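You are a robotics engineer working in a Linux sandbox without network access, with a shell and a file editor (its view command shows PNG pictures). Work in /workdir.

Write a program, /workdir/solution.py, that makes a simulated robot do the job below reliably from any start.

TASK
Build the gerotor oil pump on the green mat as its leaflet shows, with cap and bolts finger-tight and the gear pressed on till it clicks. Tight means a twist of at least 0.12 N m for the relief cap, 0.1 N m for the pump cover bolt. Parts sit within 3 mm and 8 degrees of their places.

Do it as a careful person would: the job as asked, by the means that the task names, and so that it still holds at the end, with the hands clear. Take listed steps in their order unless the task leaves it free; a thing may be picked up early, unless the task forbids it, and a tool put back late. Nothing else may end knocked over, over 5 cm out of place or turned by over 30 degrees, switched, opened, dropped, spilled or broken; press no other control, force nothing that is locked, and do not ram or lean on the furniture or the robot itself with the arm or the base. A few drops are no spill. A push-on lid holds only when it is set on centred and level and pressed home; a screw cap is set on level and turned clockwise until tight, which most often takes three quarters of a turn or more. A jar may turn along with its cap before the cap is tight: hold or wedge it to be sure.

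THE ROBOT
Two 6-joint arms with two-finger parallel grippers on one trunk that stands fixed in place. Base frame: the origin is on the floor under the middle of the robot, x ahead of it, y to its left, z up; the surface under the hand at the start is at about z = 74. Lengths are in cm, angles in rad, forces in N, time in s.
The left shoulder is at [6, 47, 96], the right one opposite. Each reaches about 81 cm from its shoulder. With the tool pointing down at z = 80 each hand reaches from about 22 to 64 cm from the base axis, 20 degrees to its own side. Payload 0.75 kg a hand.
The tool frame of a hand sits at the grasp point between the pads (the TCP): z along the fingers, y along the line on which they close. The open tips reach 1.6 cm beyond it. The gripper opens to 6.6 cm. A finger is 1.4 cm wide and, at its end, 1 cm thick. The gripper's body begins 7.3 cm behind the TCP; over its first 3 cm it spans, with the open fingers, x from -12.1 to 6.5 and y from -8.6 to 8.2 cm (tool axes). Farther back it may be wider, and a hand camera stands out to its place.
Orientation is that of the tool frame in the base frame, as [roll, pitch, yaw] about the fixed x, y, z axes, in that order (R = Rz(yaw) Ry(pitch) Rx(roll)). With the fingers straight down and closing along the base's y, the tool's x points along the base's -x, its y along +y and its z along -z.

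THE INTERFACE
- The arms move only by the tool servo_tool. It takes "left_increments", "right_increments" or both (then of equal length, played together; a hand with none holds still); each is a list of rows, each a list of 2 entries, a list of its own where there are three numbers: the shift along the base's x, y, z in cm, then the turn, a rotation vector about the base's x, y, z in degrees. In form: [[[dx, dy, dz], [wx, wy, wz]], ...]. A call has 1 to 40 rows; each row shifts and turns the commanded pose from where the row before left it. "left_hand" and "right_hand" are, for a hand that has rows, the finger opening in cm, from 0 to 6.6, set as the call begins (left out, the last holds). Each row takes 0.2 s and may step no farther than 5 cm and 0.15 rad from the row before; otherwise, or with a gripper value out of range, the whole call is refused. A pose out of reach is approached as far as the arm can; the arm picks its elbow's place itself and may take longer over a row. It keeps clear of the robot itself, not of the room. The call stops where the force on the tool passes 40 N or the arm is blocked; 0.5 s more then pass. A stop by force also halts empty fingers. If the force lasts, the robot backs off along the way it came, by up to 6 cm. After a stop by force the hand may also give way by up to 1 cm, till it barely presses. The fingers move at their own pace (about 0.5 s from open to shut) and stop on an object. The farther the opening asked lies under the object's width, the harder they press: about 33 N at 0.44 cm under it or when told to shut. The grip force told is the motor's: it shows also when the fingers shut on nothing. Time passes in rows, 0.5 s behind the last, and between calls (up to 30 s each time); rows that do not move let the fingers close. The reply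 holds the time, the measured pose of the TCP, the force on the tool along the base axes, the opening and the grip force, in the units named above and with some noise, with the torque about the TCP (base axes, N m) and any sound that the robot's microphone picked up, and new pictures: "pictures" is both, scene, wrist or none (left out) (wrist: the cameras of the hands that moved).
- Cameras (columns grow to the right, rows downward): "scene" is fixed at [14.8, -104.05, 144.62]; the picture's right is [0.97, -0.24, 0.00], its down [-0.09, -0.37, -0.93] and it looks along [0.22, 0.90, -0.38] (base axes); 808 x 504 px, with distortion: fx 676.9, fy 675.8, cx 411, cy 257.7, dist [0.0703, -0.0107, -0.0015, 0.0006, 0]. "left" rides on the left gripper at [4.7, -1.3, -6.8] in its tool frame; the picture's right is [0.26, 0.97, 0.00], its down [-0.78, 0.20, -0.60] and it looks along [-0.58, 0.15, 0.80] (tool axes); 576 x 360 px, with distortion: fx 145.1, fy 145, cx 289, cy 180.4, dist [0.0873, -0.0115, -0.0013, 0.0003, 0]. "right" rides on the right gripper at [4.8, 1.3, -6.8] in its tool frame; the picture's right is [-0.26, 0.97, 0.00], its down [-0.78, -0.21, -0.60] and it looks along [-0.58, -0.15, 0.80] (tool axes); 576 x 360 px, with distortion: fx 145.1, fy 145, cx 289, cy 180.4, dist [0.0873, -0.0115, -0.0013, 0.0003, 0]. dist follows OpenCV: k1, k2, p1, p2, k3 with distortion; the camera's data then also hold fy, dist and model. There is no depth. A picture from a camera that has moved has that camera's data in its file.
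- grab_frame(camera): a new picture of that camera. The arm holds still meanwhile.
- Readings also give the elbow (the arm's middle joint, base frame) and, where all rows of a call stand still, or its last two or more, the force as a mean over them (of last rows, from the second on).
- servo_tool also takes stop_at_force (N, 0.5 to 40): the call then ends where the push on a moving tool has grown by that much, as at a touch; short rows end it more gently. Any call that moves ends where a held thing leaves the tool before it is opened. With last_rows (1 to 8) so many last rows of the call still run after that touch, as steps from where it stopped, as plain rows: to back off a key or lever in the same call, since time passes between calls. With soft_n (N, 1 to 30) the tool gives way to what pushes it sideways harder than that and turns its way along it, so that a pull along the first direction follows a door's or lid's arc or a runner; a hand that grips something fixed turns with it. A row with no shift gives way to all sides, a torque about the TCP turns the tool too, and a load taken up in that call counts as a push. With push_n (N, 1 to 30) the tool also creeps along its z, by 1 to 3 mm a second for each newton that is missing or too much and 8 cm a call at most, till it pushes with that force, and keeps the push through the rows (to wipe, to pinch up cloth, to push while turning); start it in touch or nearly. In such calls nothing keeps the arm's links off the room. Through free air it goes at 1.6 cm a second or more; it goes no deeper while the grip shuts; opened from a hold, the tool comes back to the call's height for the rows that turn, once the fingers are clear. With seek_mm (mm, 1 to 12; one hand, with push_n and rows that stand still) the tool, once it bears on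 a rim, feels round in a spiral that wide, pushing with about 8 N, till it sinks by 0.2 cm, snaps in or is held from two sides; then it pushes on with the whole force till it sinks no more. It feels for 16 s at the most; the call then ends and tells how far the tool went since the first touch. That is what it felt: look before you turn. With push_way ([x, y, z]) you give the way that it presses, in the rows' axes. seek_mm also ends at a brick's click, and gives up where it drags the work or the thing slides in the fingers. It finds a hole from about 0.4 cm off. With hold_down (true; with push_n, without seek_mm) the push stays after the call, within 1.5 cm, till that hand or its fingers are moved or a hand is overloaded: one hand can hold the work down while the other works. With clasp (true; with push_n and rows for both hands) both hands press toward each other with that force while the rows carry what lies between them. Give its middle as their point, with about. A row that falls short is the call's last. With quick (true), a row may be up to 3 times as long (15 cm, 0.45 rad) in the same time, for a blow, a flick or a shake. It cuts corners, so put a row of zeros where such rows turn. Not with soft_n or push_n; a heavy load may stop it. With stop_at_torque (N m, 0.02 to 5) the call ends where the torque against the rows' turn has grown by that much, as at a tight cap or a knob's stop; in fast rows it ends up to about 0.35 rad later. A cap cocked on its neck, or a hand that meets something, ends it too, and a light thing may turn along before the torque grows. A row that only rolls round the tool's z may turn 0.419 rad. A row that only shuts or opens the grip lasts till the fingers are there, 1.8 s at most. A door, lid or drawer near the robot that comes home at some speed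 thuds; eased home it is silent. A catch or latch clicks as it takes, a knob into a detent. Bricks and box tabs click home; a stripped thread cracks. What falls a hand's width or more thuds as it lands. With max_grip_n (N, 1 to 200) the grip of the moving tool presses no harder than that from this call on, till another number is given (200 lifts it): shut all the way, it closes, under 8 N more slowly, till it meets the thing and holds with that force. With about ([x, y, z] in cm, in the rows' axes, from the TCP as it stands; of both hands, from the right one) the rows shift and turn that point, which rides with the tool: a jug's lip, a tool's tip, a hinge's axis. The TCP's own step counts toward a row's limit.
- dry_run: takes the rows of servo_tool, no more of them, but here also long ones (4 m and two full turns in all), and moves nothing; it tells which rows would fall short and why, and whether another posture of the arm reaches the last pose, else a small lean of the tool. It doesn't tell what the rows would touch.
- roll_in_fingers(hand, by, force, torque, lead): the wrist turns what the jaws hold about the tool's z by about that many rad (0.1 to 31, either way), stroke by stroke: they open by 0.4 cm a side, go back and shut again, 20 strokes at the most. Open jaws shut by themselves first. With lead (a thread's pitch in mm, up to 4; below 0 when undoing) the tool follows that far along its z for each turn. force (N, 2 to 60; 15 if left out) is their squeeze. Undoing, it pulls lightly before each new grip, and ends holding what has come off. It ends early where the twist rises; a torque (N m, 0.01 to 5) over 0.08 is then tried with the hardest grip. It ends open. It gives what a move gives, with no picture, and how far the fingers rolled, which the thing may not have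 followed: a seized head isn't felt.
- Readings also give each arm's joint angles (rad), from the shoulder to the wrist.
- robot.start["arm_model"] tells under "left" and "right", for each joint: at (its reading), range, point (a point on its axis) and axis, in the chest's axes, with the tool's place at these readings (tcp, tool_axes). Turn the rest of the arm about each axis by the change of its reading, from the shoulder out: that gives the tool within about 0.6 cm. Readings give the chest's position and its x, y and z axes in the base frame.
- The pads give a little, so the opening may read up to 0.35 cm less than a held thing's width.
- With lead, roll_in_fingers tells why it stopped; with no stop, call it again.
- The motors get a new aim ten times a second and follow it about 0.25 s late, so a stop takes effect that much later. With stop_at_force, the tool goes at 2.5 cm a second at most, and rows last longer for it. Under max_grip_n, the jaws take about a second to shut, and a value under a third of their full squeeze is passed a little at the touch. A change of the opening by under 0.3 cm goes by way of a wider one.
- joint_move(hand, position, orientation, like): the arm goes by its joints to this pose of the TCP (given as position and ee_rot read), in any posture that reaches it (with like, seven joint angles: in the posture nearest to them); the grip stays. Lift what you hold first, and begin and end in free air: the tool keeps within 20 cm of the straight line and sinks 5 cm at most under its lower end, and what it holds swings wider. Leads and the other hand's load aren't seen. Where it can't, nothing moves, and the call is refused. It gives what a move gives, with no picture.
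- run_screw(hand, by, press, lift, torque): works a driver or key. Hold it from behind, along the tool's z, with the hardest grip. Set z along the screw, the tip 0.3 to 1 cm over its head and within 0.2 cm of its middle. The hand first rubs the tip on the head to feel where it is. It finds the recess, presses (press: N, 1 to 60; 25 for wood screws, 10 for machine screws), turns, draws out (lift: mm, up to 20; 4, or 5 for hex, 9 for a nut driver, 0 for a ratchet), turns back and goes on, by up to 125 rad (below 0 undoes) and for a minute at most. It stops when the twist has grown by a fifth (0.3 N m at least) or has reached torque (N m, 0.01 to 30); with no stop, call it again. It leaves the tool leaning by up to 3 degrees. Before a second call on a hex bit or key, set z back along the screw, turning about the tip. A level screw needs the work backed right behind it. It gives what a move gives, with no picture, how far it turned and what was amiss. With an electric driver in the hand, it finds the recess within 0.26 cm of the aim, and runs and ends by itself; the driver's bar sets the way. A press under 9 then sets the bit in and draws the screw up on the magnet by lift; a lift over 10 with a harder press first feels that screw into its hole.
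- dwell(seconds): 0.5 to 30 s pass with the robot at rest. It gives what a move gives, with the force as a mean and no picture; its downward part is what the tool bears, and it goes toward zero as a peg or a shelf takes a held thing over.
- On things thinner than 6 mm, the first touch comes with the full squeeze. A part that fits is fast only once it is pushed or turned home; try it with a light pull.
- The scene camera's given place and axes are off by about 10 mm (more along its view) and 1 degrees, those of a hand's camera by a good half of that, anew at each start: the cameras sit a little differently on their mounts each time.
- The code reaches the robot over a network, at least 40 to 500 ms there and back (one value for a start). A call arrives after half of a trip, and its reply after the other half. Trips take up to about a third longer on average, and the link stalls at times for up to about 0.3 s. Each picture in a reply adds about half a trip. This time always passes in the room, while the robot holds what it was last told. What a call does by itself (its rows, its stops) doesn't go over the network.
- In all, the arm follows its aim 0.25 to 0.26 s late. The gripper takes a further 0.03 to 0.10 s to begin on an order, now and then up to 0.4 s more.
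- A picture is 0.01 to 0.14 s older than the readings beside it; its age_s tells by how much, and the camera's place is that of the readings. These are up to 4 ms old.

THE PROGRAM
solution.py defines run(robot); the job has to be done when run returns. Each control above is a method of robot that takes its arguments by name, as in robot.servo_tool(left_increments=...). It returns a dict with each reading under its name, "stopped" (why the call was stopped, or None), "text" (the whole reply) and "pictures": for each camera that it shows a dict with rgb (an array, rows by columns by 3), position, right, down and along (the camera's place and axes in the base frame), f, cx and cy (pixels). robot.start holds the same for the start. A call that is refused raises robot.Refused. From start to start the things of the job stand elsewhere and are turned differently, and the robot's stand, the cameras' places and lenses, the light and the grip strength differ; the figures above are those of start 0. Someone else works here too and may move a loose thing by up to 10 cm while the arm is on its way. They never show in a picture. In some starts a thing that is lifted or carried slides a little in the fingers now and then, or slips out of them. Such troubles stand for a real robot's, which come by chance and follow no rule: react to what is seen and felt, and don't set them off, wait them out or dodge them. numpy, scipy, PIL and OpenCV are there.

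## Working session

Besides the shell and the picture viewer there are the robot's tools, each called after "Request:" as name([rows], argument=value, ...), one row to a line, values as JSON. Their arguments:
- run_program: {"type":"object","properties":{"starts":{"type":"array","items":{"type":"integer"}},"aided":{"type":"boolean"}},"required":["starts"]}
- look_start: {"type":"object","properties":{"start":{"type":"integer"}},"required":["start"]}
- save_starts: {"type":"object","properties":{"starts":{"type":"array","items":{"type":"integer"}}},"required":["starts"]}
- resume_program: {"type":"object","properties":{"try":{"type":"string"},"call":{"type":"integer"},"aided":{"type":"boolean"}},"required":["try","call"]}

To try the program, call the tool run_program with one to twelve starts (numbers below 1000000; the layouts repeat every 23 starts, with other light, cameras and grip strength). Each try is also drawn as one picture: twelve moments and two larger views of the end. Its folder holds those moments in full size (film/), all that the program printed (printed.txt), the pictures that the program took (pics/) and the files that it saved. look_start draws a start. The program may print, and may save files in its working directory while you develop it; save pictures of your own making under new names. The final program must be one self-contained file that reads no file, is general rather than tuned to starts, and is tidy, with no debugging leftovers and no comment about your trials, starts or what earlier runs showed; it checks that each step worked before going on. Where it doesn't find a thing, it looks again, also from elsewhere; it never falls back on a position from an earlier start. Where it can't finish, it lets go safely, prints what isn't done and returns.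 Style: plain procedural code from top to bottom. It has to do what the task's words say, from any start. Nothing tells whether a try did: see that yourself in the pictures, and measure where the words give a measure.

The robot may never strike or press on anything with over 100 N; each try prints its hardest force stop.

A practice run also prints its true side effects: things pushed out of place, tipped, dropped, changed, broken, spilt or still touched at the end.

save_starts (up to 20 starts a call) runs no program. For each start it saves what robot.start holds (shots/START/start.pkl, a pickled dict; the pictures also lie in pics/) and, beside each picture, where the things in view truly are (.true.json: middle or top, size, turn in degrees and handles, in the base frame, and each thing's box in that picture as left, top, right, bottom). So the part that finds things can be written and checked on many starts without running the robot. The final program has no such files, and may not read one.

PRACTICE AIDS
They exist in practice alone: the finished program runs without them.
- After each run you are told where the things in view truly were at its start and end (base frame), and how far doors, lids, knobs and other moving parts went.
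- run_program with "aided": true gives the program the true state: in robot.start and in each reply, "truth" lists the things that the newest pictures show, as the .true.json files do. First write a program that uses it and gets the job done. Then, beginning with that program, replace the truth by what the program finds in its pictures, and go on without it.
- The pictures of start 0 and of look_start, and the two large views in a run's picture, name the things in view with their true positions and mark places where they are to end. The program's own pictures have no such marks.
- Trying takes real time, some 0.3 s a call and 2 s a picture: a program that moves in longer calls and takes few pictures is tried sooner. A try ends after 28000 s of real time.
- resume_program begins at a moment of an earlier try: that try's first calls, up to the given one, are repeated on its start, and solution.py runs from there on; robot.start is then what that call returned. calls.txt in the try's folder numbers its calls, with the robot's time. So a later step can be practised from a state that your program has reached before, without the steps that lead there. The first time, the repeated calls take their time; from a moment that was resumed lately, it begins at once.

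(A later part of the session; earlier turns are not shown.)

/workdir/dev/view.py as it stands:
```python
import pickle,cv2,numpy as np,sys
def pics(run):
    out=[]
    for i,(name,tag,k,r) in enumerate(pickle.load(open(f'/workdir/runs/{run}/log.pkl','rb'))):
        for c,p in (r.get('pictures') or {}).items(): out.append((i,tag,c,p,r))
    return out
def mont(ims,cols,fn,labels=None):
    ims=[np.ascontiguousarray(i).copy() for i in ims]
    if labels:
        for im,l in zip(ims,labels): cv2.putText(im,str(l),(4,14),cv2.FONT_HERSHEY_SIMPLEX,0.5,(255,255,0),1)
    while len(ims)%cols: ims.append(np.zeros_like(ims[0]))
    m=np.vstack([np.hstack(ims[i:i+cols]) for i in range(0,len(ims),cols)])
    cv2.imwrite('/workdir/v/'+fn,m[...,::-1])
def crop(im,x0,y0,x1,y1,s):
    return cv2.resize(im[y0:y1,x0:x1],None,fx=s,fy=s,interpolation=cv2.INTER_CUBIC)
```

View /workdir/v/a.png

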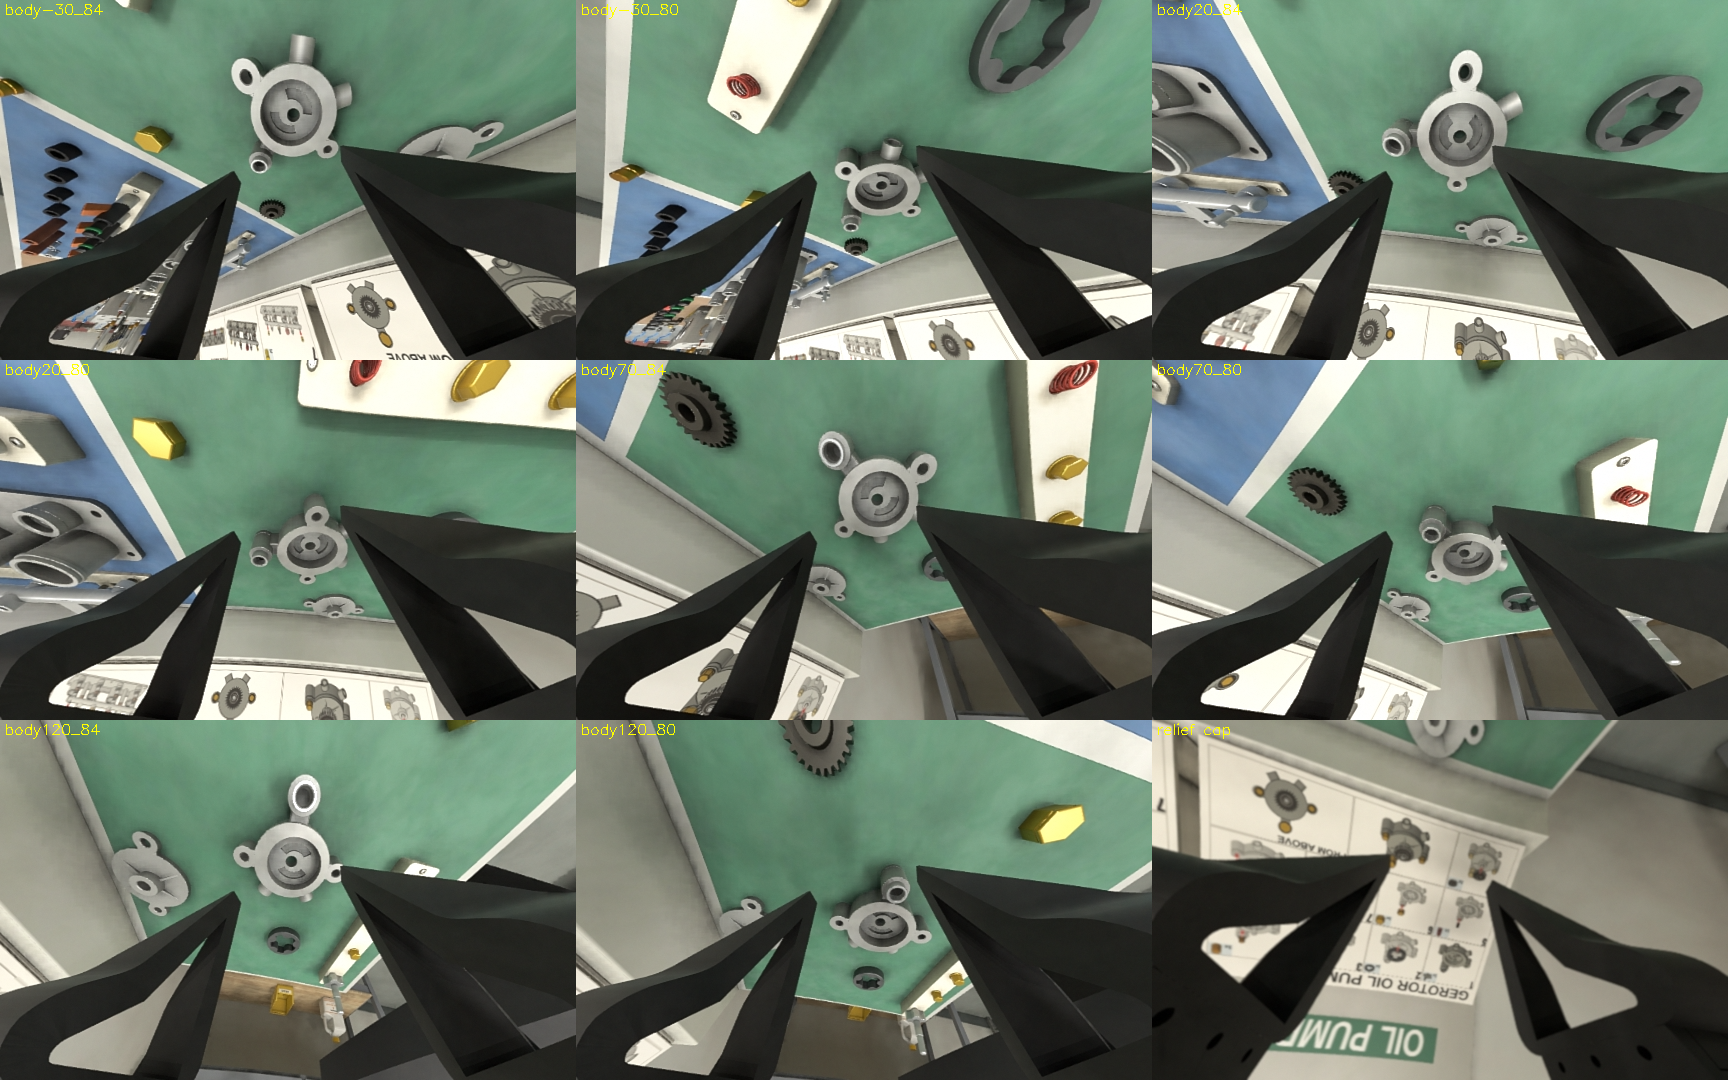

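View /workdir/v/b.png

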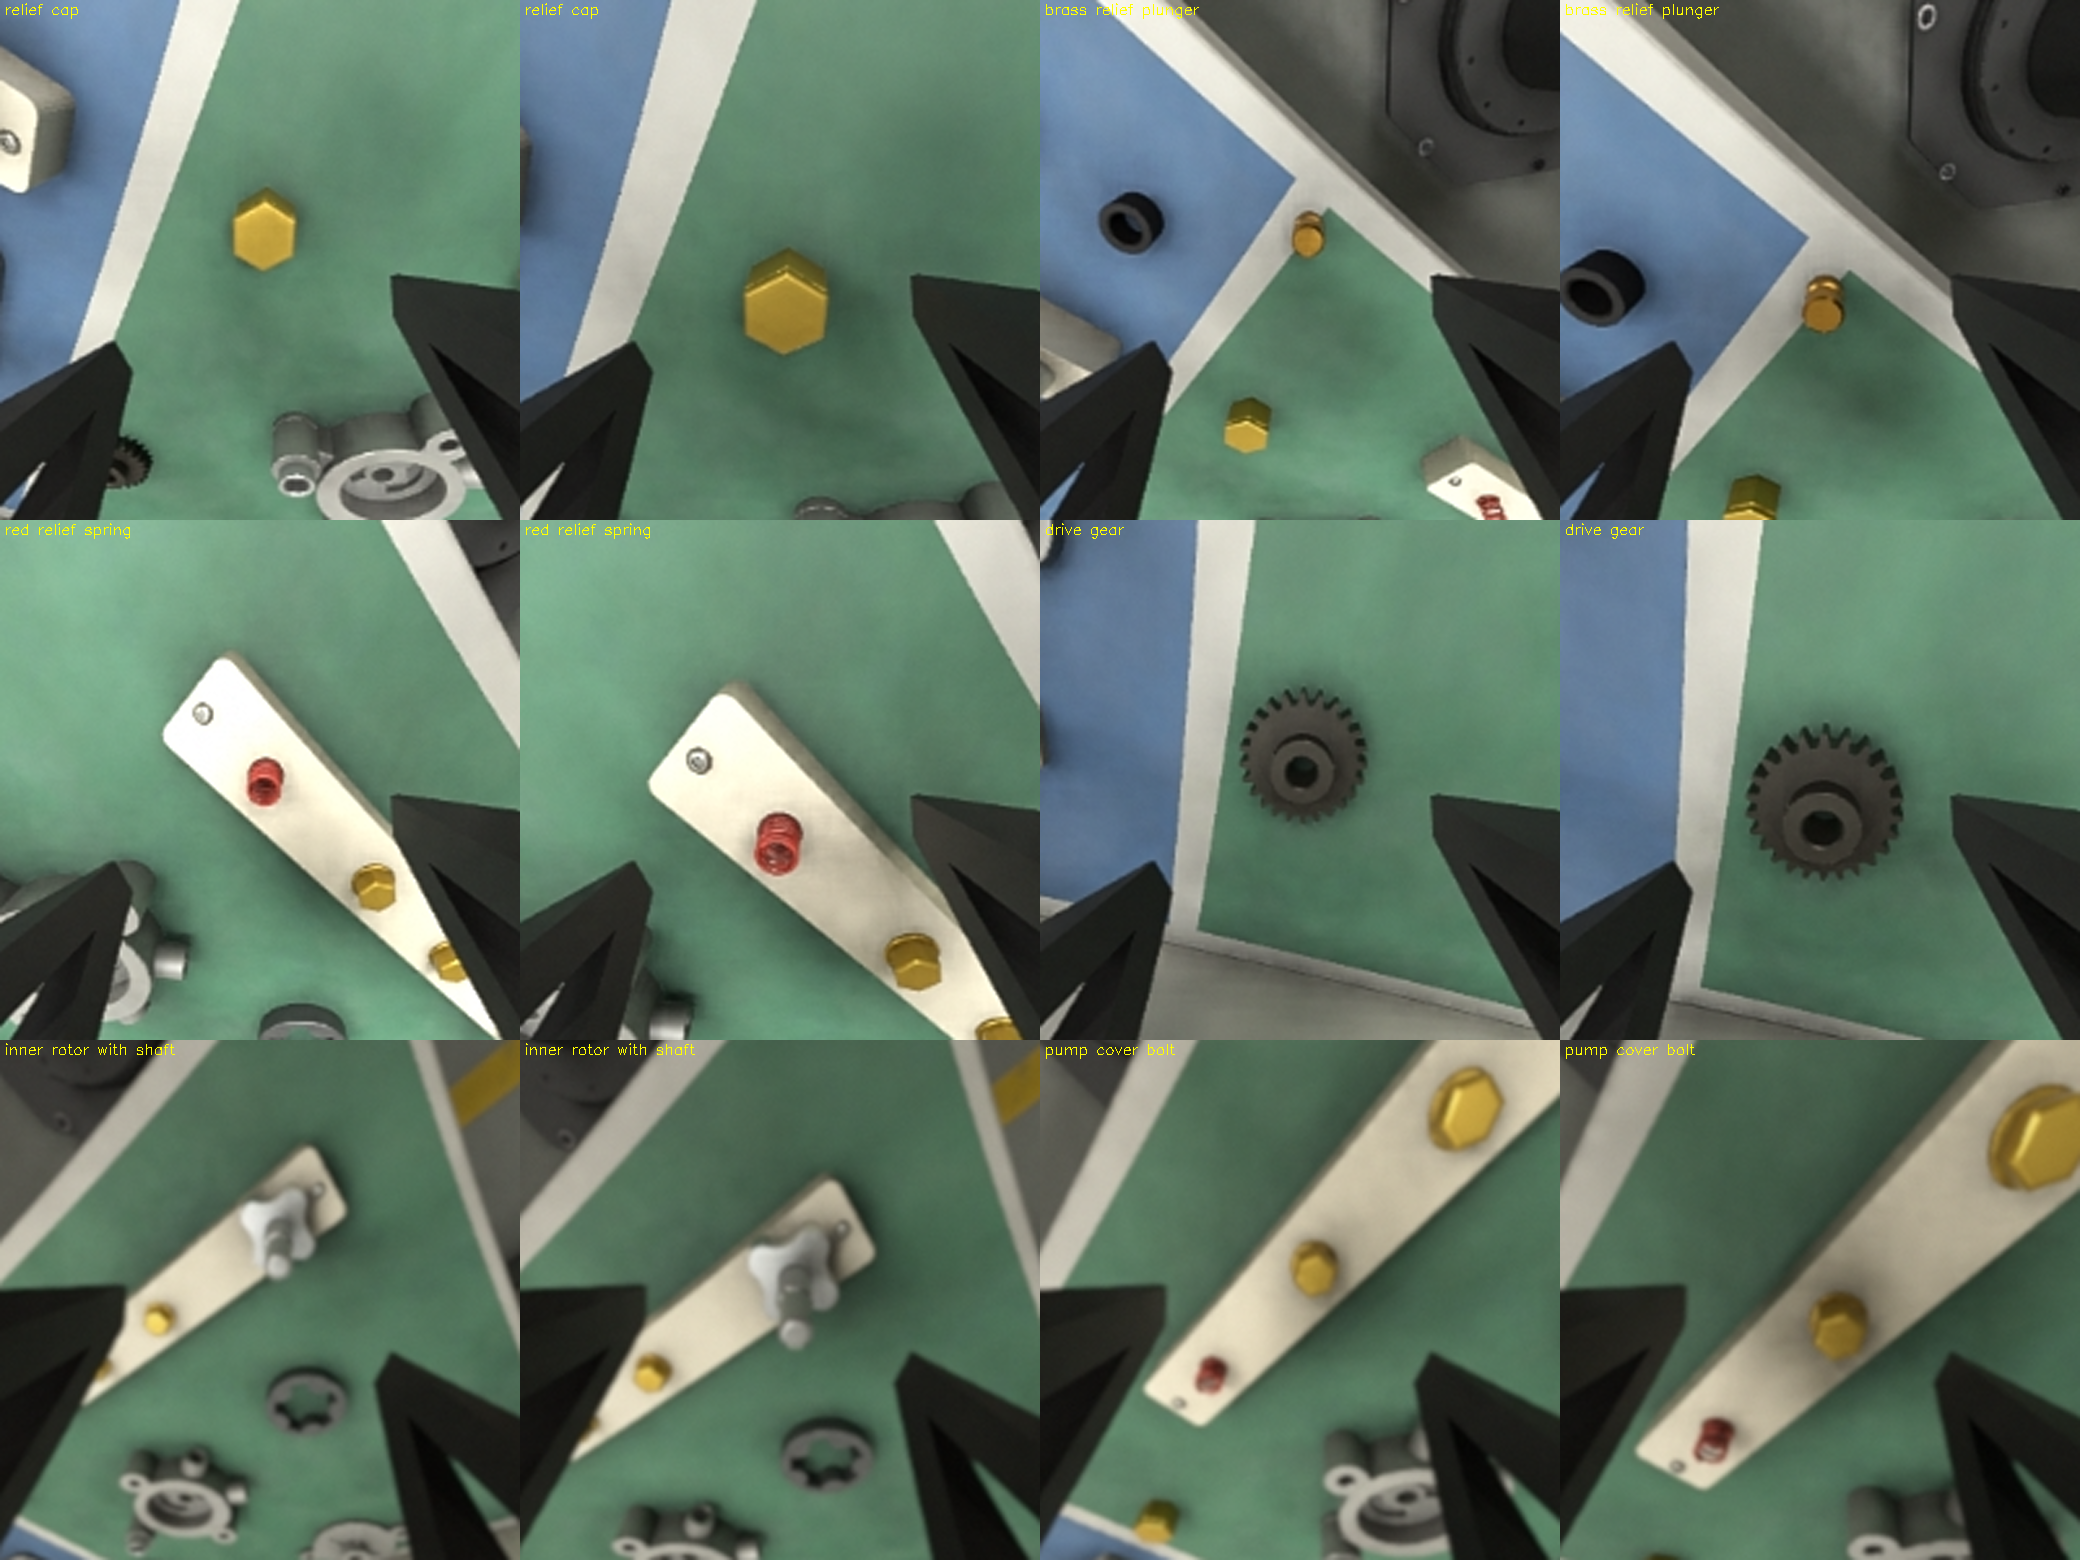

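```bash
cd /workdir/dev; cat > geo.py <<'E'
import numpy as np, cv2
from scipy.spatial.transform import Rotation as Rot
def camT(p):
    R=np.array([p['right'],p['down'],p['along']],float).T
    u,s,vt=np.linalg.svd(R); T=np.eye(4); T[:3,:3]=u@vt; T[:3,3]=p['position']; return T
def proj(p,Pc):
    x=Pc[...,0]/Pc[...,2]; y=Pc[...,1]/Pc[...,2]; k1,k2,p1,p2,k3=p['dist']; r2=x*x+y*y
    g=1+r2*(k1+r2*(k2+r2*k3))
    return np.stack([p['f']*(x*g+2*p1*x*y+p2*(r2+2*x*x))+p['cx'],p['fy']*(y*g+p1*(r2+2*y*y)+2*p2*x*y)+p['cy']],-1)
def topview(p,T,c,yaw,z,half,res):
    n=int(2*half/res); a=(np.arange(n)-n/2+.5)*res
    X,Y=np.meshgrid(a,-a); cs,sn=np.cos(np.radians(yaw)),np.sin(np.radians(yaw))
    W=np.stack([c[0]+cs*X-sn*Y,c[1]+sn*X+cs*Y,np.full_like(X,z)],-1)
    uv=proj(p,(W-T[:3,3])@T[:3,:3]).astype(np.float32)
    return cv2.remap(p['rgb'],uv[...,0],uv[...,1],cv2.INTER_CUBIC)
E
python3 -c "
from view import *
from geo import *
P=pics('004_start16')
ims=[]
for k in (0,2,4,6):
    p=P[k][3]; im=topview(p,camT(p),[46.2,-5.4],-174,76.4,8,0.02)
    for i in range(0,800,50): im[i,::4]=(255,0,0); im[::4,i]=(255,0,0)
    ims.append(im)
mont(ims,2,'a.png')
"
```

```text
(no output)
```

View /workdir/v/a.png

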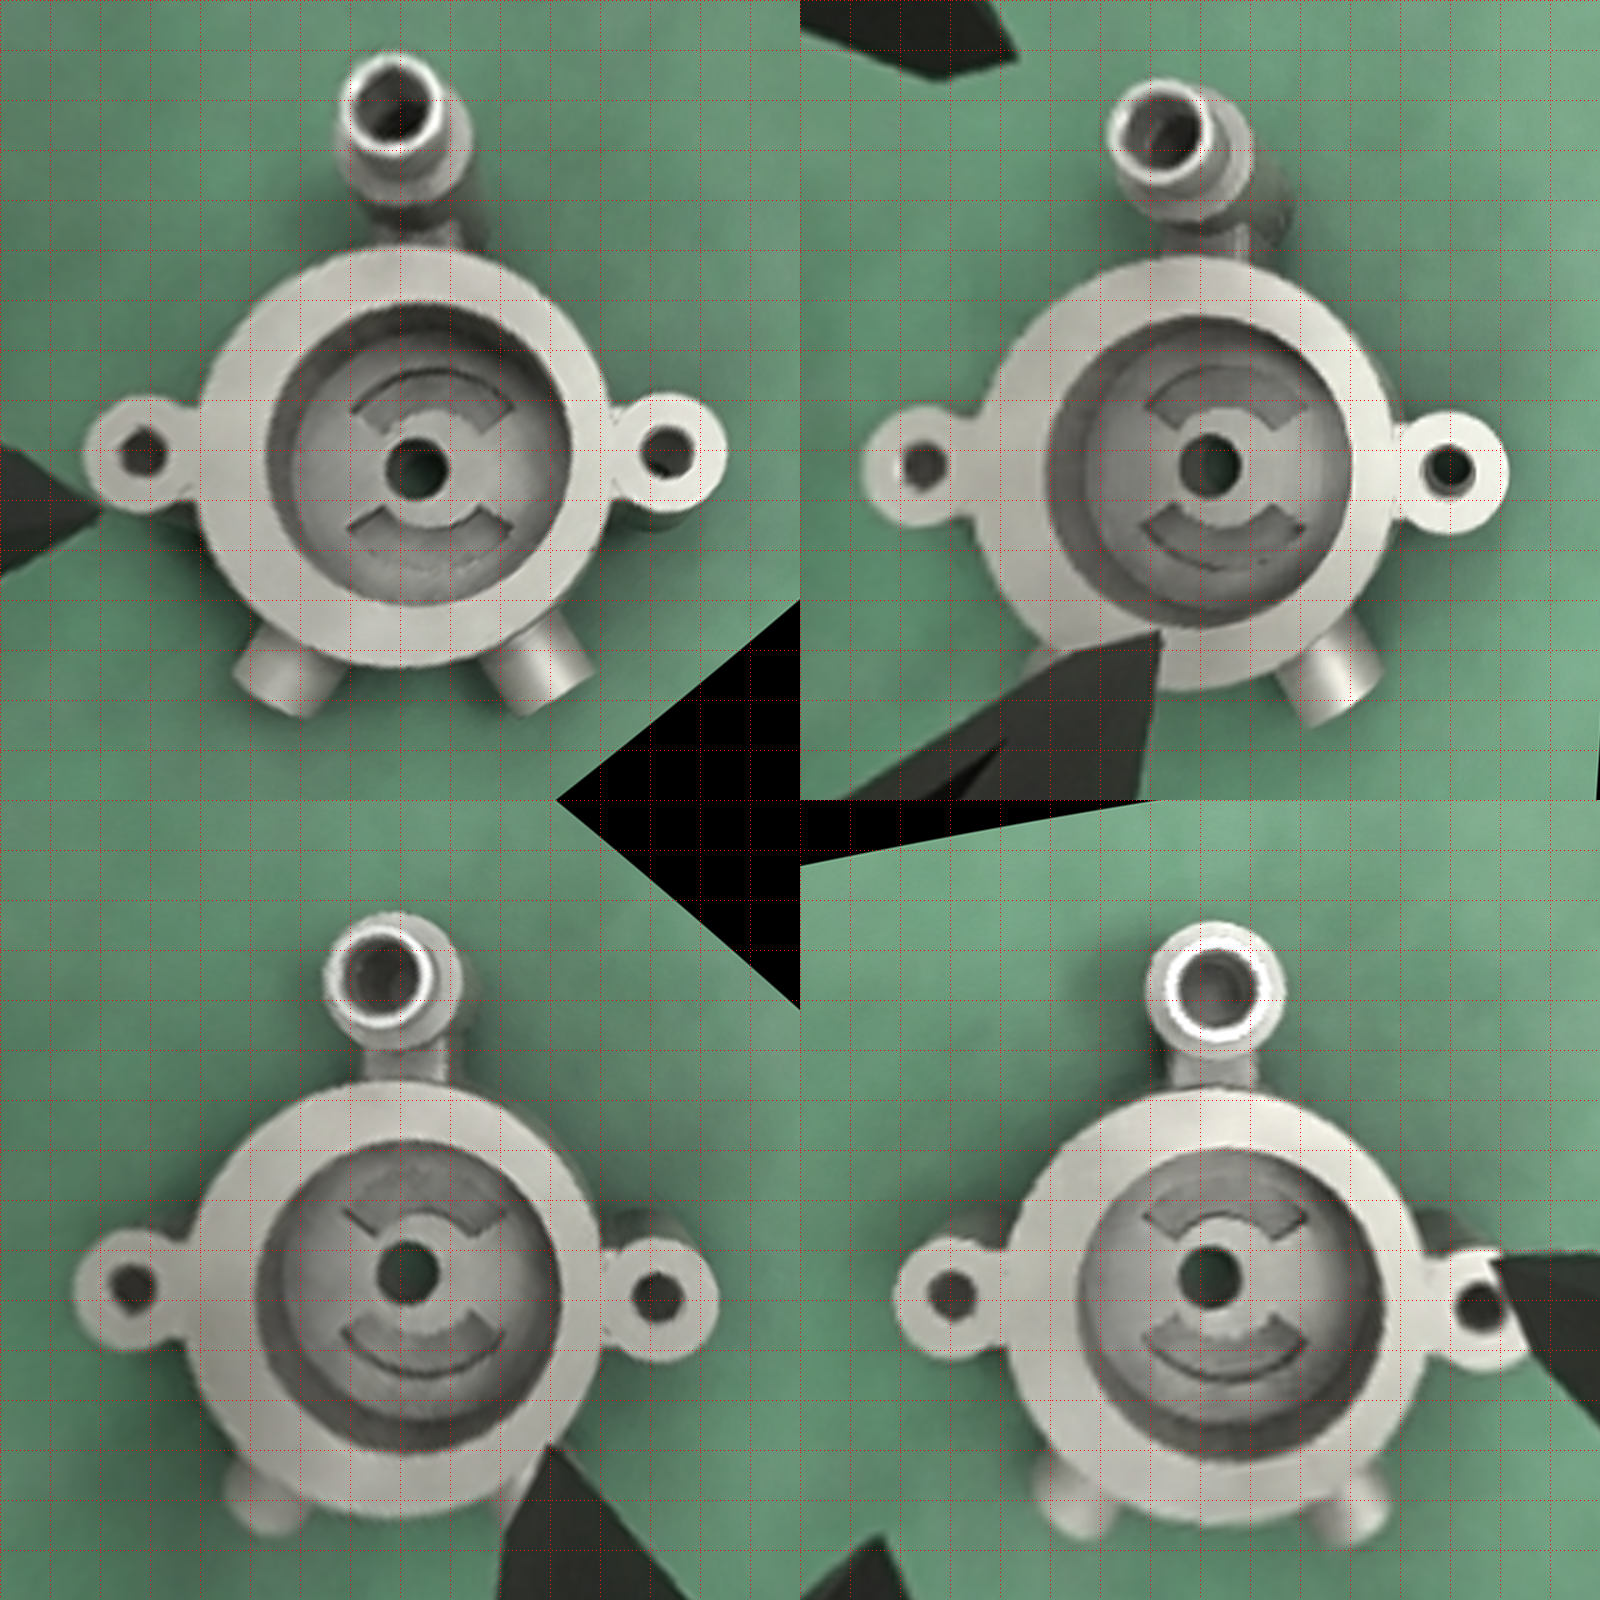

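```bash
cd /workdir/dev; cat > p1_geom.py <<'E'
import cv2
import numpy as np
from scipy.spatial import cKDTree
from scipy.spatial.transform import Rotation

# ---------------------------------------------------------------- rigid motions (cm, rad)

UP = np.array([0.0, 0.0, 1.0])


def turn(vector):
    return Rotation.from_rotvec(np.asarray(vector, float)).as_matrix()


def turn_vector(matrix):
    return Rotation.from_matrix(matrix[:3, :3]).as_rotvec()


def frame(place=(0, 0, 0), axes=None):
    pose = np.eye(4)
    pose[:3, 3] = place
    if axes is not None:
        pose[:3, :3] = axes[:3, :3]
    return pose


def upright(x, y, z, yaw=0.0):
    return frame((x, y, z), turn(UP * yaw))


def inverse(pose):
    return frame(-pose[:3, :3].T @ pose[:3, 3], pose[:3, :3].T)


def carry(pose, points):
    return np.asarray(points, float) @ pose[:3, :3].T + pose[:3, 3]


def nudge(step):
    return frame(step[:3], turn(step[3:]))


def difference(pose, other):
    """The step (shift, turn), in the axes of pose, that leads from pose to other."""
    step = inverse(pose) @ other
    return np.r_[step[:3, 3], turn_vector(step)]


def yaw_of(pose):
    return np.arctan2(pose[1, 0] - pose[0, 1], pose[0, 0] + pose[1, 1])


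def lean_of(pose):
    return np.arccos(np.clip(pose[2, 2], -1, 1))


def wrap(angle, period=2 * np.pi):
    return (angle + period / 2) % period - period / 2


def heading(angle):
    return np.array([np.cos(angle), np.sin(angle), 0.0])


def length(vector):
    return float(np.linalg.norm(vector))

E
cat > p2_shape.py <<'E'
from p1_geom import *
# ---------------------------------------------------------------- shapes made of upright prisms

CELL = 0.025


def ring(radius, at=(0, 0), count=None):
    """An outline round a point; the radius is a number or a function of the angle."""
    count = count or (120 if callable(radius) else int(max(24, 30 * radius)))
    angle = np.arange(count) * 2 * np.pi / count
    radius = radius(angle) if callable(radius) else radius
    return np.c_[radius * np.cos(angle), radius * np.sin(angle)] + at


def polygon(corners, spacing=0.15):
    corners = np.asarray(corners, float)
    return np.vstack([np.linspace(a, b, max(2, int(length(b - a) / spacing)), endpoint=False)
                      for a, b in zip(corners, np.roll(corners, -1, 0))])


def box(x0, x1, y0, y1, spacing=0.2):
    return polygon([(x0, y0), (x1, y0), (x1, y1), (x0, y1)], spacing)


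def hexagon(flats):
    return polygon(ring(flats / np.sqrt(3), count=6), 0.1)


def filled(shape, points, layer="solid"):
    low, high = shape[layer]
    cell = np.rint((points[..., :2] - shape["corner"]) / CELL).astype(int)
    column = np.clip(cell[..., 0], 0, low.shape[1] - 1)
    row = np.clip(cell[..., 1], 0, low.shape[0] - 1)
    return (points[..., 2] > low[row, column]) & (points[..., 2] < high[row, column])


def make_shape(prisms):
    """Prisms are (outline, foot, top, kind). Kinds: solid, hole, and blank for a solid whose edges are not used."""
    outlines = np.vstack([prism[0] for prism in prisms])
    corner = outlines.min(0) - 0.2
    size = np.ceil((outlines.max(0) + 0.2 - corner) / CELL).astype(int)[::-1]
    low, high = np.full(size, 99, np.float32), np.full(size, -99, np.float32)
    for outline, foot, top, kind in prisms:
        inside = np.zeros(size, np.uint8)
        cv2.fillPoly(inside, [np.rint((outline - corner) / CELL * 16).astype(np.int32)], 1, shift=4)
        inside = inside > 0
        if kind == "hole":
            high[inside] = np.minimum(high[inside], foot)
        else:
            low[inside], high[inside] = np.minimum(low[inside], foot), np.maximum(high[inside], top)
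    kernel = np.ones((3, 3), np.uint8)
    shape = {"corner": corner, "solid": (low, high), "walls": [],
             "core": (cv2.dilate(low, kernel) + 0.02, cv2.erode(high, kernel) - 0.02),
             "bounds": np.array([[*corner, low.min()], [*(outlines.max(0) + 0.2), high.max()]])}
    edges = []
    for number, (outline, foot, top, kind) in enumerate(prisms):
        if kind == "blank":
            continue
        along = np.c_[np.roll(outline, -1, 0) - outline, np.zeros(len(outline))]
        middle = np.c_[outline, np.zeros(len(outline))] + along / 2
        along /= np.linalg.norm(along, axis=1, keepdims=True)
        outward = np.cross(along, UP) * (-1 if kind == "hole" else 1)
        shape["walls"].append((outline, outward, foot, top, number))
        for level, height in enumerate((foot, top)):
            points = middle + UP * height
            count = sum(filled(shape, points + 0.06 * (a * outward + b * UP)).astype(int)
                        for a in (-1, 1) for b in (-1, 1))
            label = np.full(len(points), 3 * number + level)
            edges.append(np.c_[points, along, label, np.where(count == 1, 1.0, 0.25)][count % 2 == 1])
    shape["edges"] = np.vstack(edges)
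    return shape


def hidden_by(shape, points, eye):
    """Which points the shape hides from the eye; all in the shape's own frame."""
    ray = eye - points
    reach = np.linalg.norm(ray, axis=1, keepdims=True)
    ray = ray / reach + 1e-9
    near, far = (shape["bounds"][0] - points) / ray, (shape["bounds"][1] - points) / ray
    first = np.maximum(np.minimum(near, far).max(1), 0.08)
    last = np.minimum(np.maximum(near, far).min(1), reach[:, 0])
    hidden = np.zeros(len(points), bool)
    cross = last > first
    if cross.any():
        steps = first[cross, None] + (last - first)[cross, None] * np.linspace(0, 1, 45) ** 1.5
        hidden[cross] = filled(shape, points[cross, None] + ray[cross, None] * steps[..., None], "core").any(1)
    return hidden


def edges_seen(shape, eye):
    """Rows of point, direction, label and weight for the edges that an eye in the shape's frame sees."""
    edges = [shape["edges"]]
    for outline, outward, foot, top, number in shape["walls"]:
        facing = ((eye[:2] - (outline + np.roll(outline, -1, 0)) / 2) * outward[:, :2]).sum(1) > 0
        before = np.roll(outward, 1, 0)
        contour = facing != np.roll(facing, 1)
        crease = facing & ((outward * before).sum(1) < 0.7)
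        heights = np.arange(foot + 0.1, top - 0.05, 0.12)
        for index in np.flatnonzero(contour | crease):
            points = np.c_[np.tile(outline[index], (len(heights), 1)), heights]
            out = outward[index] + before[index]
            out *= 0.06 / max(length(out), 1e-6)
            points = points[filled(shape, points - out) & ~filled(shape, points + out)]
            rest = [0, 0, 1, 3 * number + 2, 1.0 if contour[index] else 0.25]
            edges.append(np.c_[points, np.tile(rest, (len(points), 1))])
    edges = np.vstack(edges)
    return edges[~hidden_by(shape, edges[:, :3], eye)]

E
cat > p3_fit.py <<'E'
from p2_shape import *
# ---------------------------------------------------------------- pictures and edge fitting


def make_view(picture):
    axes = np.array([picture["right"], picture["down"], picture["along"]], float).T
    rgb = np.asarray(picture["rgb"], np.float32)
    return {"rgb": rgb, "tone": cv2.GaussianBlur(rgb, (0, 0), 0.5),
            "told": frame(picture["position"], turn(turn_vector(axes))),
            "focus": np.array([picture["f"], picture.get("fy", picture["f"])]),
            "centre": np.array([picture["cx"], picture["cy"]]),
            "lens": np.asarray(picture.get("dist", np.zeros(5)), float),
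            "covered": np.zeros(rgb.shape[:2], bool)}


def project(view, points):
    """Pixels of points that are given in the camera's frame; far outside for what the lens can't see."""
    depth = np.maximum(points[..., 2], 1e-3)
    x, y = points[..., 0] / depth, points[..., 1] / depth
    k1, k2, p1, p2, k3 = view["lens"]
    square = np.minimum(x * x + y * y, 5.0)
    gain = 1 + square * (k1 + square * (k2 + square * k3))
    bent = np.stack([x * gain + 2 * p1 * x * y + p2 * (square + 2 * np.minimum(x * x, 5)),
                     y * gain + 2 * p2 * x * y + p1 * (square + 2 * np.minimum(y * y, 5))], -1)
    return np.clip(bent * view["focus"] + view["centre"], -5000, 5000)


def sample(image, pixels, mode=cv2.INTER_CUBIC):
    flat = pixels.reshape(-1, 2).astype(np.float32)
    count = len(flat)
    flat = np.vstack([flat, np.zeros((256 - count % 256, 2), np.float32)]).reshape(-1, 256, 2)
    values = cv2.remap(image, flat, None, mode, borderMode=cv2.BORDER_REPLICATE)
    return values.reshape(-1, *image.shape[2:])[:count].reshape(*pixels.shape[:-1], *image.shape[2:])


def in_sight(view, pixels):
    rows, columns = view["covered"].shape
    inside = (pixels > 3).all(-1) & (pixels[..., 0] < columns - 4) & (pixels[..., 1] < rows - 4)
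    cell = np.rint(np.where(inside[..., None], pixels, 0)).astype(int)
    return inside & ~view["covered"][cell[..., 1], cell[..., 0]]


def outline_in(view, pose, pieces, screens=()):
    """The edges that the view shows of a thing. The pose leads from its frame to the camera's;
    pieces are (shape, pose in the thing), screens (shape, pose in the camera) may hide them."""
    eye = inverse(pose)[:3, 3]
    found = []
    for number, (shape, place) in enumerate(pieces):
        edges = edges_seen(shape, carry(inverse(place), eye))
        edges[:, :3], edges[:, 3:6] = carry(place, edges[:, :3]), edges[:, 3:6] @ place[:3, :3].T
        edges[:, 6] += 100 * number
        others = [piece for index, piece in enumerate(pieces) if index != number]
        for other, where in others + [(screen, inverse(pose) @ where) for screen, where in screens]:
            back = inverse(where)
            edges = edges[~hidden_by(other, carry(back, edges[:, :3]), carry(back, eye))]
        found.append(edges)
    edges = np.vstack(found)
    pixels = project(view, carry(pose, edges[:, :3]))
    along = project(view, carry(pose, edges[:, :3] + 0.02 * edges[:, 3:6])) - pixels
    stretch = np.linalg.norm(along, axis=1)
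    keep = in_sight(view, pixels) & (stretch > 0.2 * np.median(np.r_[stretch, 1e-3]))
    edges, pixels, along = edges[keep], pixels[keep], along[keep] / stretch[keep, None]
    normal = np.c_[along[:, 1], -along[:, 0]]
    weight = edges[:, 7].copy()
    if len(edges) > 1:
        a, b = cKDTree(pixels).query_pairs(2.6, output_type="ndarray").T
        same = edges[a, 6] == edges[b, 6]
        weight /= np.maximum(1, (1 + np.bincount(np.r_[a[same], b[same]], minlength=len(edges))) / 3.5)
        gap = np.abs(((pixels[a] - pixels[b]) * normal[a]).sum(1))
        crowded = ~same & (np.abs((normal[a] * normal[b]).sum(1)) > 0.8) & (gap > 0.35)
        weight[np.unique(np.r_[a[crowded], b[crowded]])] *= 0.2
    return {"points": edges[:, :3], "pixels": pixels, "normal": normal, "weight": weight, "label": edges[:, 6]}


def edge_offsets(view, pixels, normal, reach):
    """How far along each normal the most likely edge lies, and how clear it is (0 to 1)."""
    offsets = np.arange(-reach - 1, reach + 1.01, 0.5)
    colour = sample(view["tone"], pixels[:, None] + normal[:, None] * offsets[None, :, None])
    slope = np.linalg.norm(colour[:, 2:] - colour[:, :-2], axis=2)
    offsets = offsets[2:-2]
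    left, middle, right = slope[:, :-2], slope[:, 1:-1], slope[:, 2:]
    floor = 6 + 0.05 * colour.mean((1, 2))[:, None]
    clear = middle ** 2 / (middle ** 2 + floor ** 2) * (middle >= left) * (middle > right)
    best = (clear * middle ** 0.4 * np.exp(-0.7 * (offsets / reach) ** 2)).argmax(1)
    pick = np.arange(len(pixels)), best
    bend = np.minimum(left[pick] - 2 * middle[pick] + right[pick], -1e-6)
    return offsets[best] + 0.5 * np.clip(0.5 * (left[pick] - right[pick]) / bend, -0.5, 0.5), clear[pick]


def edge_rates(view, pose, points, normal):
    """How the edges move along their normals for each of the six steps of the thing in its own frame."""
    pixels = project(view, carry(pose, points))
    moves = [np.tile(axis, (len(points), 1)) for axis in np.eye(3)] + [np.cross(axis, points) for axis in np.eye(3)]
    return np.stack([((project(view, carry(pose, points + 1e-4 * move)) - pixels) * normal).sum(1) * 1e4
                     for move in moves], 1)


def trust(*spread):
    return np.diag(1 / np.square(np.array(spread, float)))


def fit_pose(view, pose, pieces, stiffness, prior=None, screens=(), reaches=(4, 3, 2, 1.5, 1.5)):
    """Fits a thing's pose in the camera to the picture's edges. Stiffness ties it to the prior pose."""
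    prior = pose if prior is None else prior
    fit = {"pose": pose, "score": 0.0, "count": 0.0, "information": np.zeros((6, 6))}
    for reach in reaches:
        seen = outline_in(view, pose, pieces, screens)
        if len(seen["points"]) < 6:
            return dict(fit, score=0.0)
        offset, clear = edge_offsets(view, seen["pixels"], seen["normal"], reach)
        rates = edge_rates(view, pose, seen["points"], seen["normal"])
        away, step = difference(prior, pose), np.zeros(6)
        for softness in (reach, reach / 2, reach / 4, reach / 4):
            weight = seen["weight"] * clear / (1 + ((offset - rates @ step) / softness) ** 2) / 0.5 ** 2
            information = rates.T @ (rates * weight[:, None])
            step = np.linalg.solve(information + stiffness, rates.T @ (weight * offset) - stiffness @ away)
        pose = pose @ nudge(step)
        miss = offset - rates @ step
        match = clear * np.exp(-0.5 * (miss / 0.6) ** 2)
        fit = {"pose": pose, "score": float(np.average(match, weights=seen["weight"])),
               "count": float(seen["weight"].sum()), "information": information,
               "seen": seen, "match": match, "miss": miss}
    return fit

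E
cat > dbg.py <<'E'
from p3_fit import *
from view import *
def overlay(view,items,s=5,pad=12,box_=None):
    """items: list of (pose,pieces)"""
    S=[outline_in(view,p,pc) for p,pc in items]
    px=np.vstack([x['pixels'] for x in S])
    if box_ is None:
        c=(px.min(0)+px.max(0))/2; h=int((px.max(0)-px.min(0)).max()/2+pad)
    else: c,h=np.array(box_[:2],float),box_[2]
    M=np.array([[s,0,-(c[0]-h)*s],[0,s,-(c[1]-h)*s]],float)
    im=cv2.warpAffine(np.clip(view['rgb'],0,255).astype(np.uint8),M,(int(2*h*s),int(2*h*s)),flags=cv2.INTER_CUBIC)
    for x,col in zip(S,[(255,0,0),(0,255,255),(255,0,255),(0,0,255),(255,255,0)]*4):
        for p,w in zip(x['pixels'],x['weight']):
            q=M@np.r_[p,1]; cv2.circle(im,(int(q[0]*16),int(q[1]*16)),16,col,-1,cv2.LINE_AA,4)
    return im
def sq(im,n): return cv2.resize(im,(n,n),interpolation=cv2.INTER_AREA)
E
cat > calib.py <<'E'
from dbg import *
def bundle(prisms_fn,par,free,views,poses,stiff,iters=6,verbose=True,ctx=None):
    """refine shape params + per-view poses"""
    par=dict(par); priors=[p.copy() for p in poses]; poses=list(poses)
    for it in range(iters):
        pr=prisms_fn(par); shape=make_shape(pr); H=np.eye(len(free))/0.3**2; g=np.zeros(len(free)); sc=[]
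        prs=[prisms_fn(dict(par,**{k:par[k]+1e-3})) for k in free]
        for i,v in enumerate(views):
            f=fit_pose(v,poses[i],[(shape,np.eye(4))],stiff,priors[i],reaches=(3,2,1.5) if it<2 else (1.5,1.5),screens=ctx[i] if ctx else ()); poses[i]=f['pose']; sc.append(f['score'])
            s=outline_in(v,poses[i],[(shape,np.eye(4))],ctx[i] if ctx else ()); off,cl=edge_offsets(v,s['pixels'],s['normal'],2.5 if it<2 else 1.5)
            J=edge_rates(v,poses[i],s['points'],s['normal']); K=np.zeros((len(off),len(free)))
            for lab in np.unique(s['label']).astype(int):
                m=s['label']==lab; n,l=divmod(lab,3); o=pr[n][0]; idx=cKDTree(o).query(s['points'][m,:2])[1]
                for j,p2 in enumerate(prs):
                    o2=p2[n][0]
                    dxy=(o2[idx]-o[idx]) if len(o2)==len(o) else 0*o[idx]
                    dz=(p2[n][1+l]-pr[n][1+l]) if l<2 else 0
                    K[m,j]=((J[m,:2]*dxy).sum(1)+J[m,2]*dz)*1e3
            w=s['weight']*cl/(1+(off/(1 if it<2 else .4))**2)*4
            A=J.T@(J*w[:,None])+stiff; B=J.T@(K*w[:,None]); a=J.T@(w*off)-stiff@difference(priors[i],poses[i])
            H+=K.T@(K*w[:,None])-B.T@np.linalg.solve(A,B); g+=K.T@(w*off)-B.T@np.linalg.solve(A,a)
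        d=np.linalg.solve(H,g)
        for k,x in zip(free,d): par[k]+=x
    if verbose: print('scores',np.round(sc,2)); print({k:(round(float(par[k]),3),round(float(s),3)) for k,s in zip(free,np.sqrt(np.diag(np.linalg.inv(H))))})
    return par,poses
def dark_cover(v):
    m=(v['rgb'].max(2)<62).astype(np.uint8); n,lab=cv2.connectedComponents(cv2.morphologyEx(m,cv2.MORPH_OPEN,np.ones((3,3),np.uint8)))
    ids=np.unique(np.r_[lab[-1],lab[200:,0],lab[200:,-1]]); m=np.isin(lab,ids[ids>0]).astype(np.uint8)
    v['covered']=cv2.dilate(m,np.ones((7,7),np.uint8))>0
E
cat > c_body.py <<'E'
from calib import *
def body(p):
    return [(ring(p['R'],count=120),0,p['h'],'solid'),
     (ring(p['re'],(p['xe'],0),40),0,p['h'],'solid'),(ring(p['re'],(-p['xe'],0),40),0,p['h'],'solid'),
     (box(-4.6,4.6,-.8,.8),0,p['h'],'blank'),(box(-.7,.7,3.5,5.5),0,1.8,'blank'),
     *[(carry(upright(0,0,0,a),np.c_[box(3.5,5.5,-.8,.8),np.zeros(len(box(3.5,5.5,-.8,.8)))])[:,:2],0.3,1.9,'blank') for a in (-np.pi/3,-2*np.pi/3)],
     (ring(p['rt'],(0,p['yt']),40),0,p['ht'],'solid'),(ring(p['rn'],(0,p['yt']),40),p['ht'],p['hn'],'solid'),
     (ring(p['rb'],(0,p['yt']),30),1,p['hn'],'hole'),
     (ring(p['rp'],(p['xp'],0),90),p['hp'],p['h'],'hole'),(ring(p['rs'],(p['xs'],0),30),-.1,p['hp'],'hole'),
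     (ring(p['rh'],(p['xe'],0),24),.5,p['h'],'hole'),(ring(p['rh'],(-p['xe'],0),24),.5,p['h'],'hole')]
par=dict(R=4.0,h=2.4,re=1.1,xe=4.9,rt=1.2,yt=5.9,ht=3.2,rn=.9,hn=4.1,rb=.68,rp=2.85,xp=.3,hp=.95,rs=.6,xs=0,rh=.45)
if __name__=='__main__':
  P=pics('004_start16')[:8]; views=[make_view(p[3]) for p in P]
  for v in views: dark_cover(v)
  W=upright(46.2,-5.4,74,np.radians(-174))@frame((0,-1.0,0))
  shape=make_shape(body(par)); st=trust(2,2,2,.1,.1,.1)
  poses=[fit_pose(v,inverse(v['told'])@W,[(shape,np.eye(4))],st,reaches=(10,8,8,6,6,4,3,2))['pose'] for v in views]
  par,poses=bundle(body,par,[k for k in par if k!='R'],views,poses,st,8)
  shape=make_shape(body(par))
  for v,p in zip(views,poses):
    Wm=v['told']@p; C=W@inverse(p)
    print('cam err: pos',np.round(C[:3,3]-v['told'][:3,3],2),'rot',np.round(np.degrees(turn_vector(C[:3,:3]@v['told'][:3,:3].T)),1),' body seen',np.round(Wm[:3,3]-W[:3,3],2))
  mont([sq(overlay(v,[(p,[(shape,np.eye(4))])]),450) for v,p in zip(views,poses)],4,'a.png')
E
time python3 c_body.py
```

```text
scores [0.83 0.84 0.83 0.77 0.83 0.33 0.87 0.39]
{'h': (2.74, 0.021), 're': (1.121, 0.003), 'xe': (4.923, 0.005), 'rt': (1.268, 0.004), 'yt': (5.826, 0.006), 'ht': (3.411, 0.029), 'rn': (0.896, 0.005), 'hn': (4.185, 0.028), 'rb': (0.706, 0.006), 'rp': (2.876, 0.003), 'xp': (0.285, 0.004), 'hp': (1.333, 0.023), 'rs': (0.645, 0.005), 'xs': (-0.012, 0.008), 'rh': (0.464, 0.005)}
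cam err: pos [-0.2   0.65 -0.99] rot [-3.5 -1.8  0.2]  body seen [-0.35  0.37  0.72]
cam err: pos [-0.28  0.49 -1.06] rot [-2.9 -2.1  0.8]  body seen [-0.34  0.1   0.4 ]
cam err: pos [-0.36  0.54 -0.8 ] rot [-3.8 -1.9  0.6]  body seen [-0.15  0.45  0.75]
cam err: pos [-0.33  0.38 -0.82] rot [-3.3 -2.   1.5]  body seen [-0.1   0.19  0.64]
cam err: pos [-0.3   0.25 -0.54] rot [-3.1 -1.9  0.5]  body seen [-0.2   0.64  0.75]
cam err: pos [ 0.22 -0.12  0.48] rot [-0.2  3.6 -4.4]  body seen [-0.15  0.54 -0.14]
cam err: pos [-0.42  0.13 -0.39] rot [-2.8 -2.7  0.2]  body seen [-0.37  0.73  0.75]
cam err: pos [ 1.47 -2.79 -1.92] rot [8.6 4.6 1. ]  body seen [-0.03  0.68 -0.57]
real	0m12.418s
user	0m10.823s
sys	0m0.731s
```

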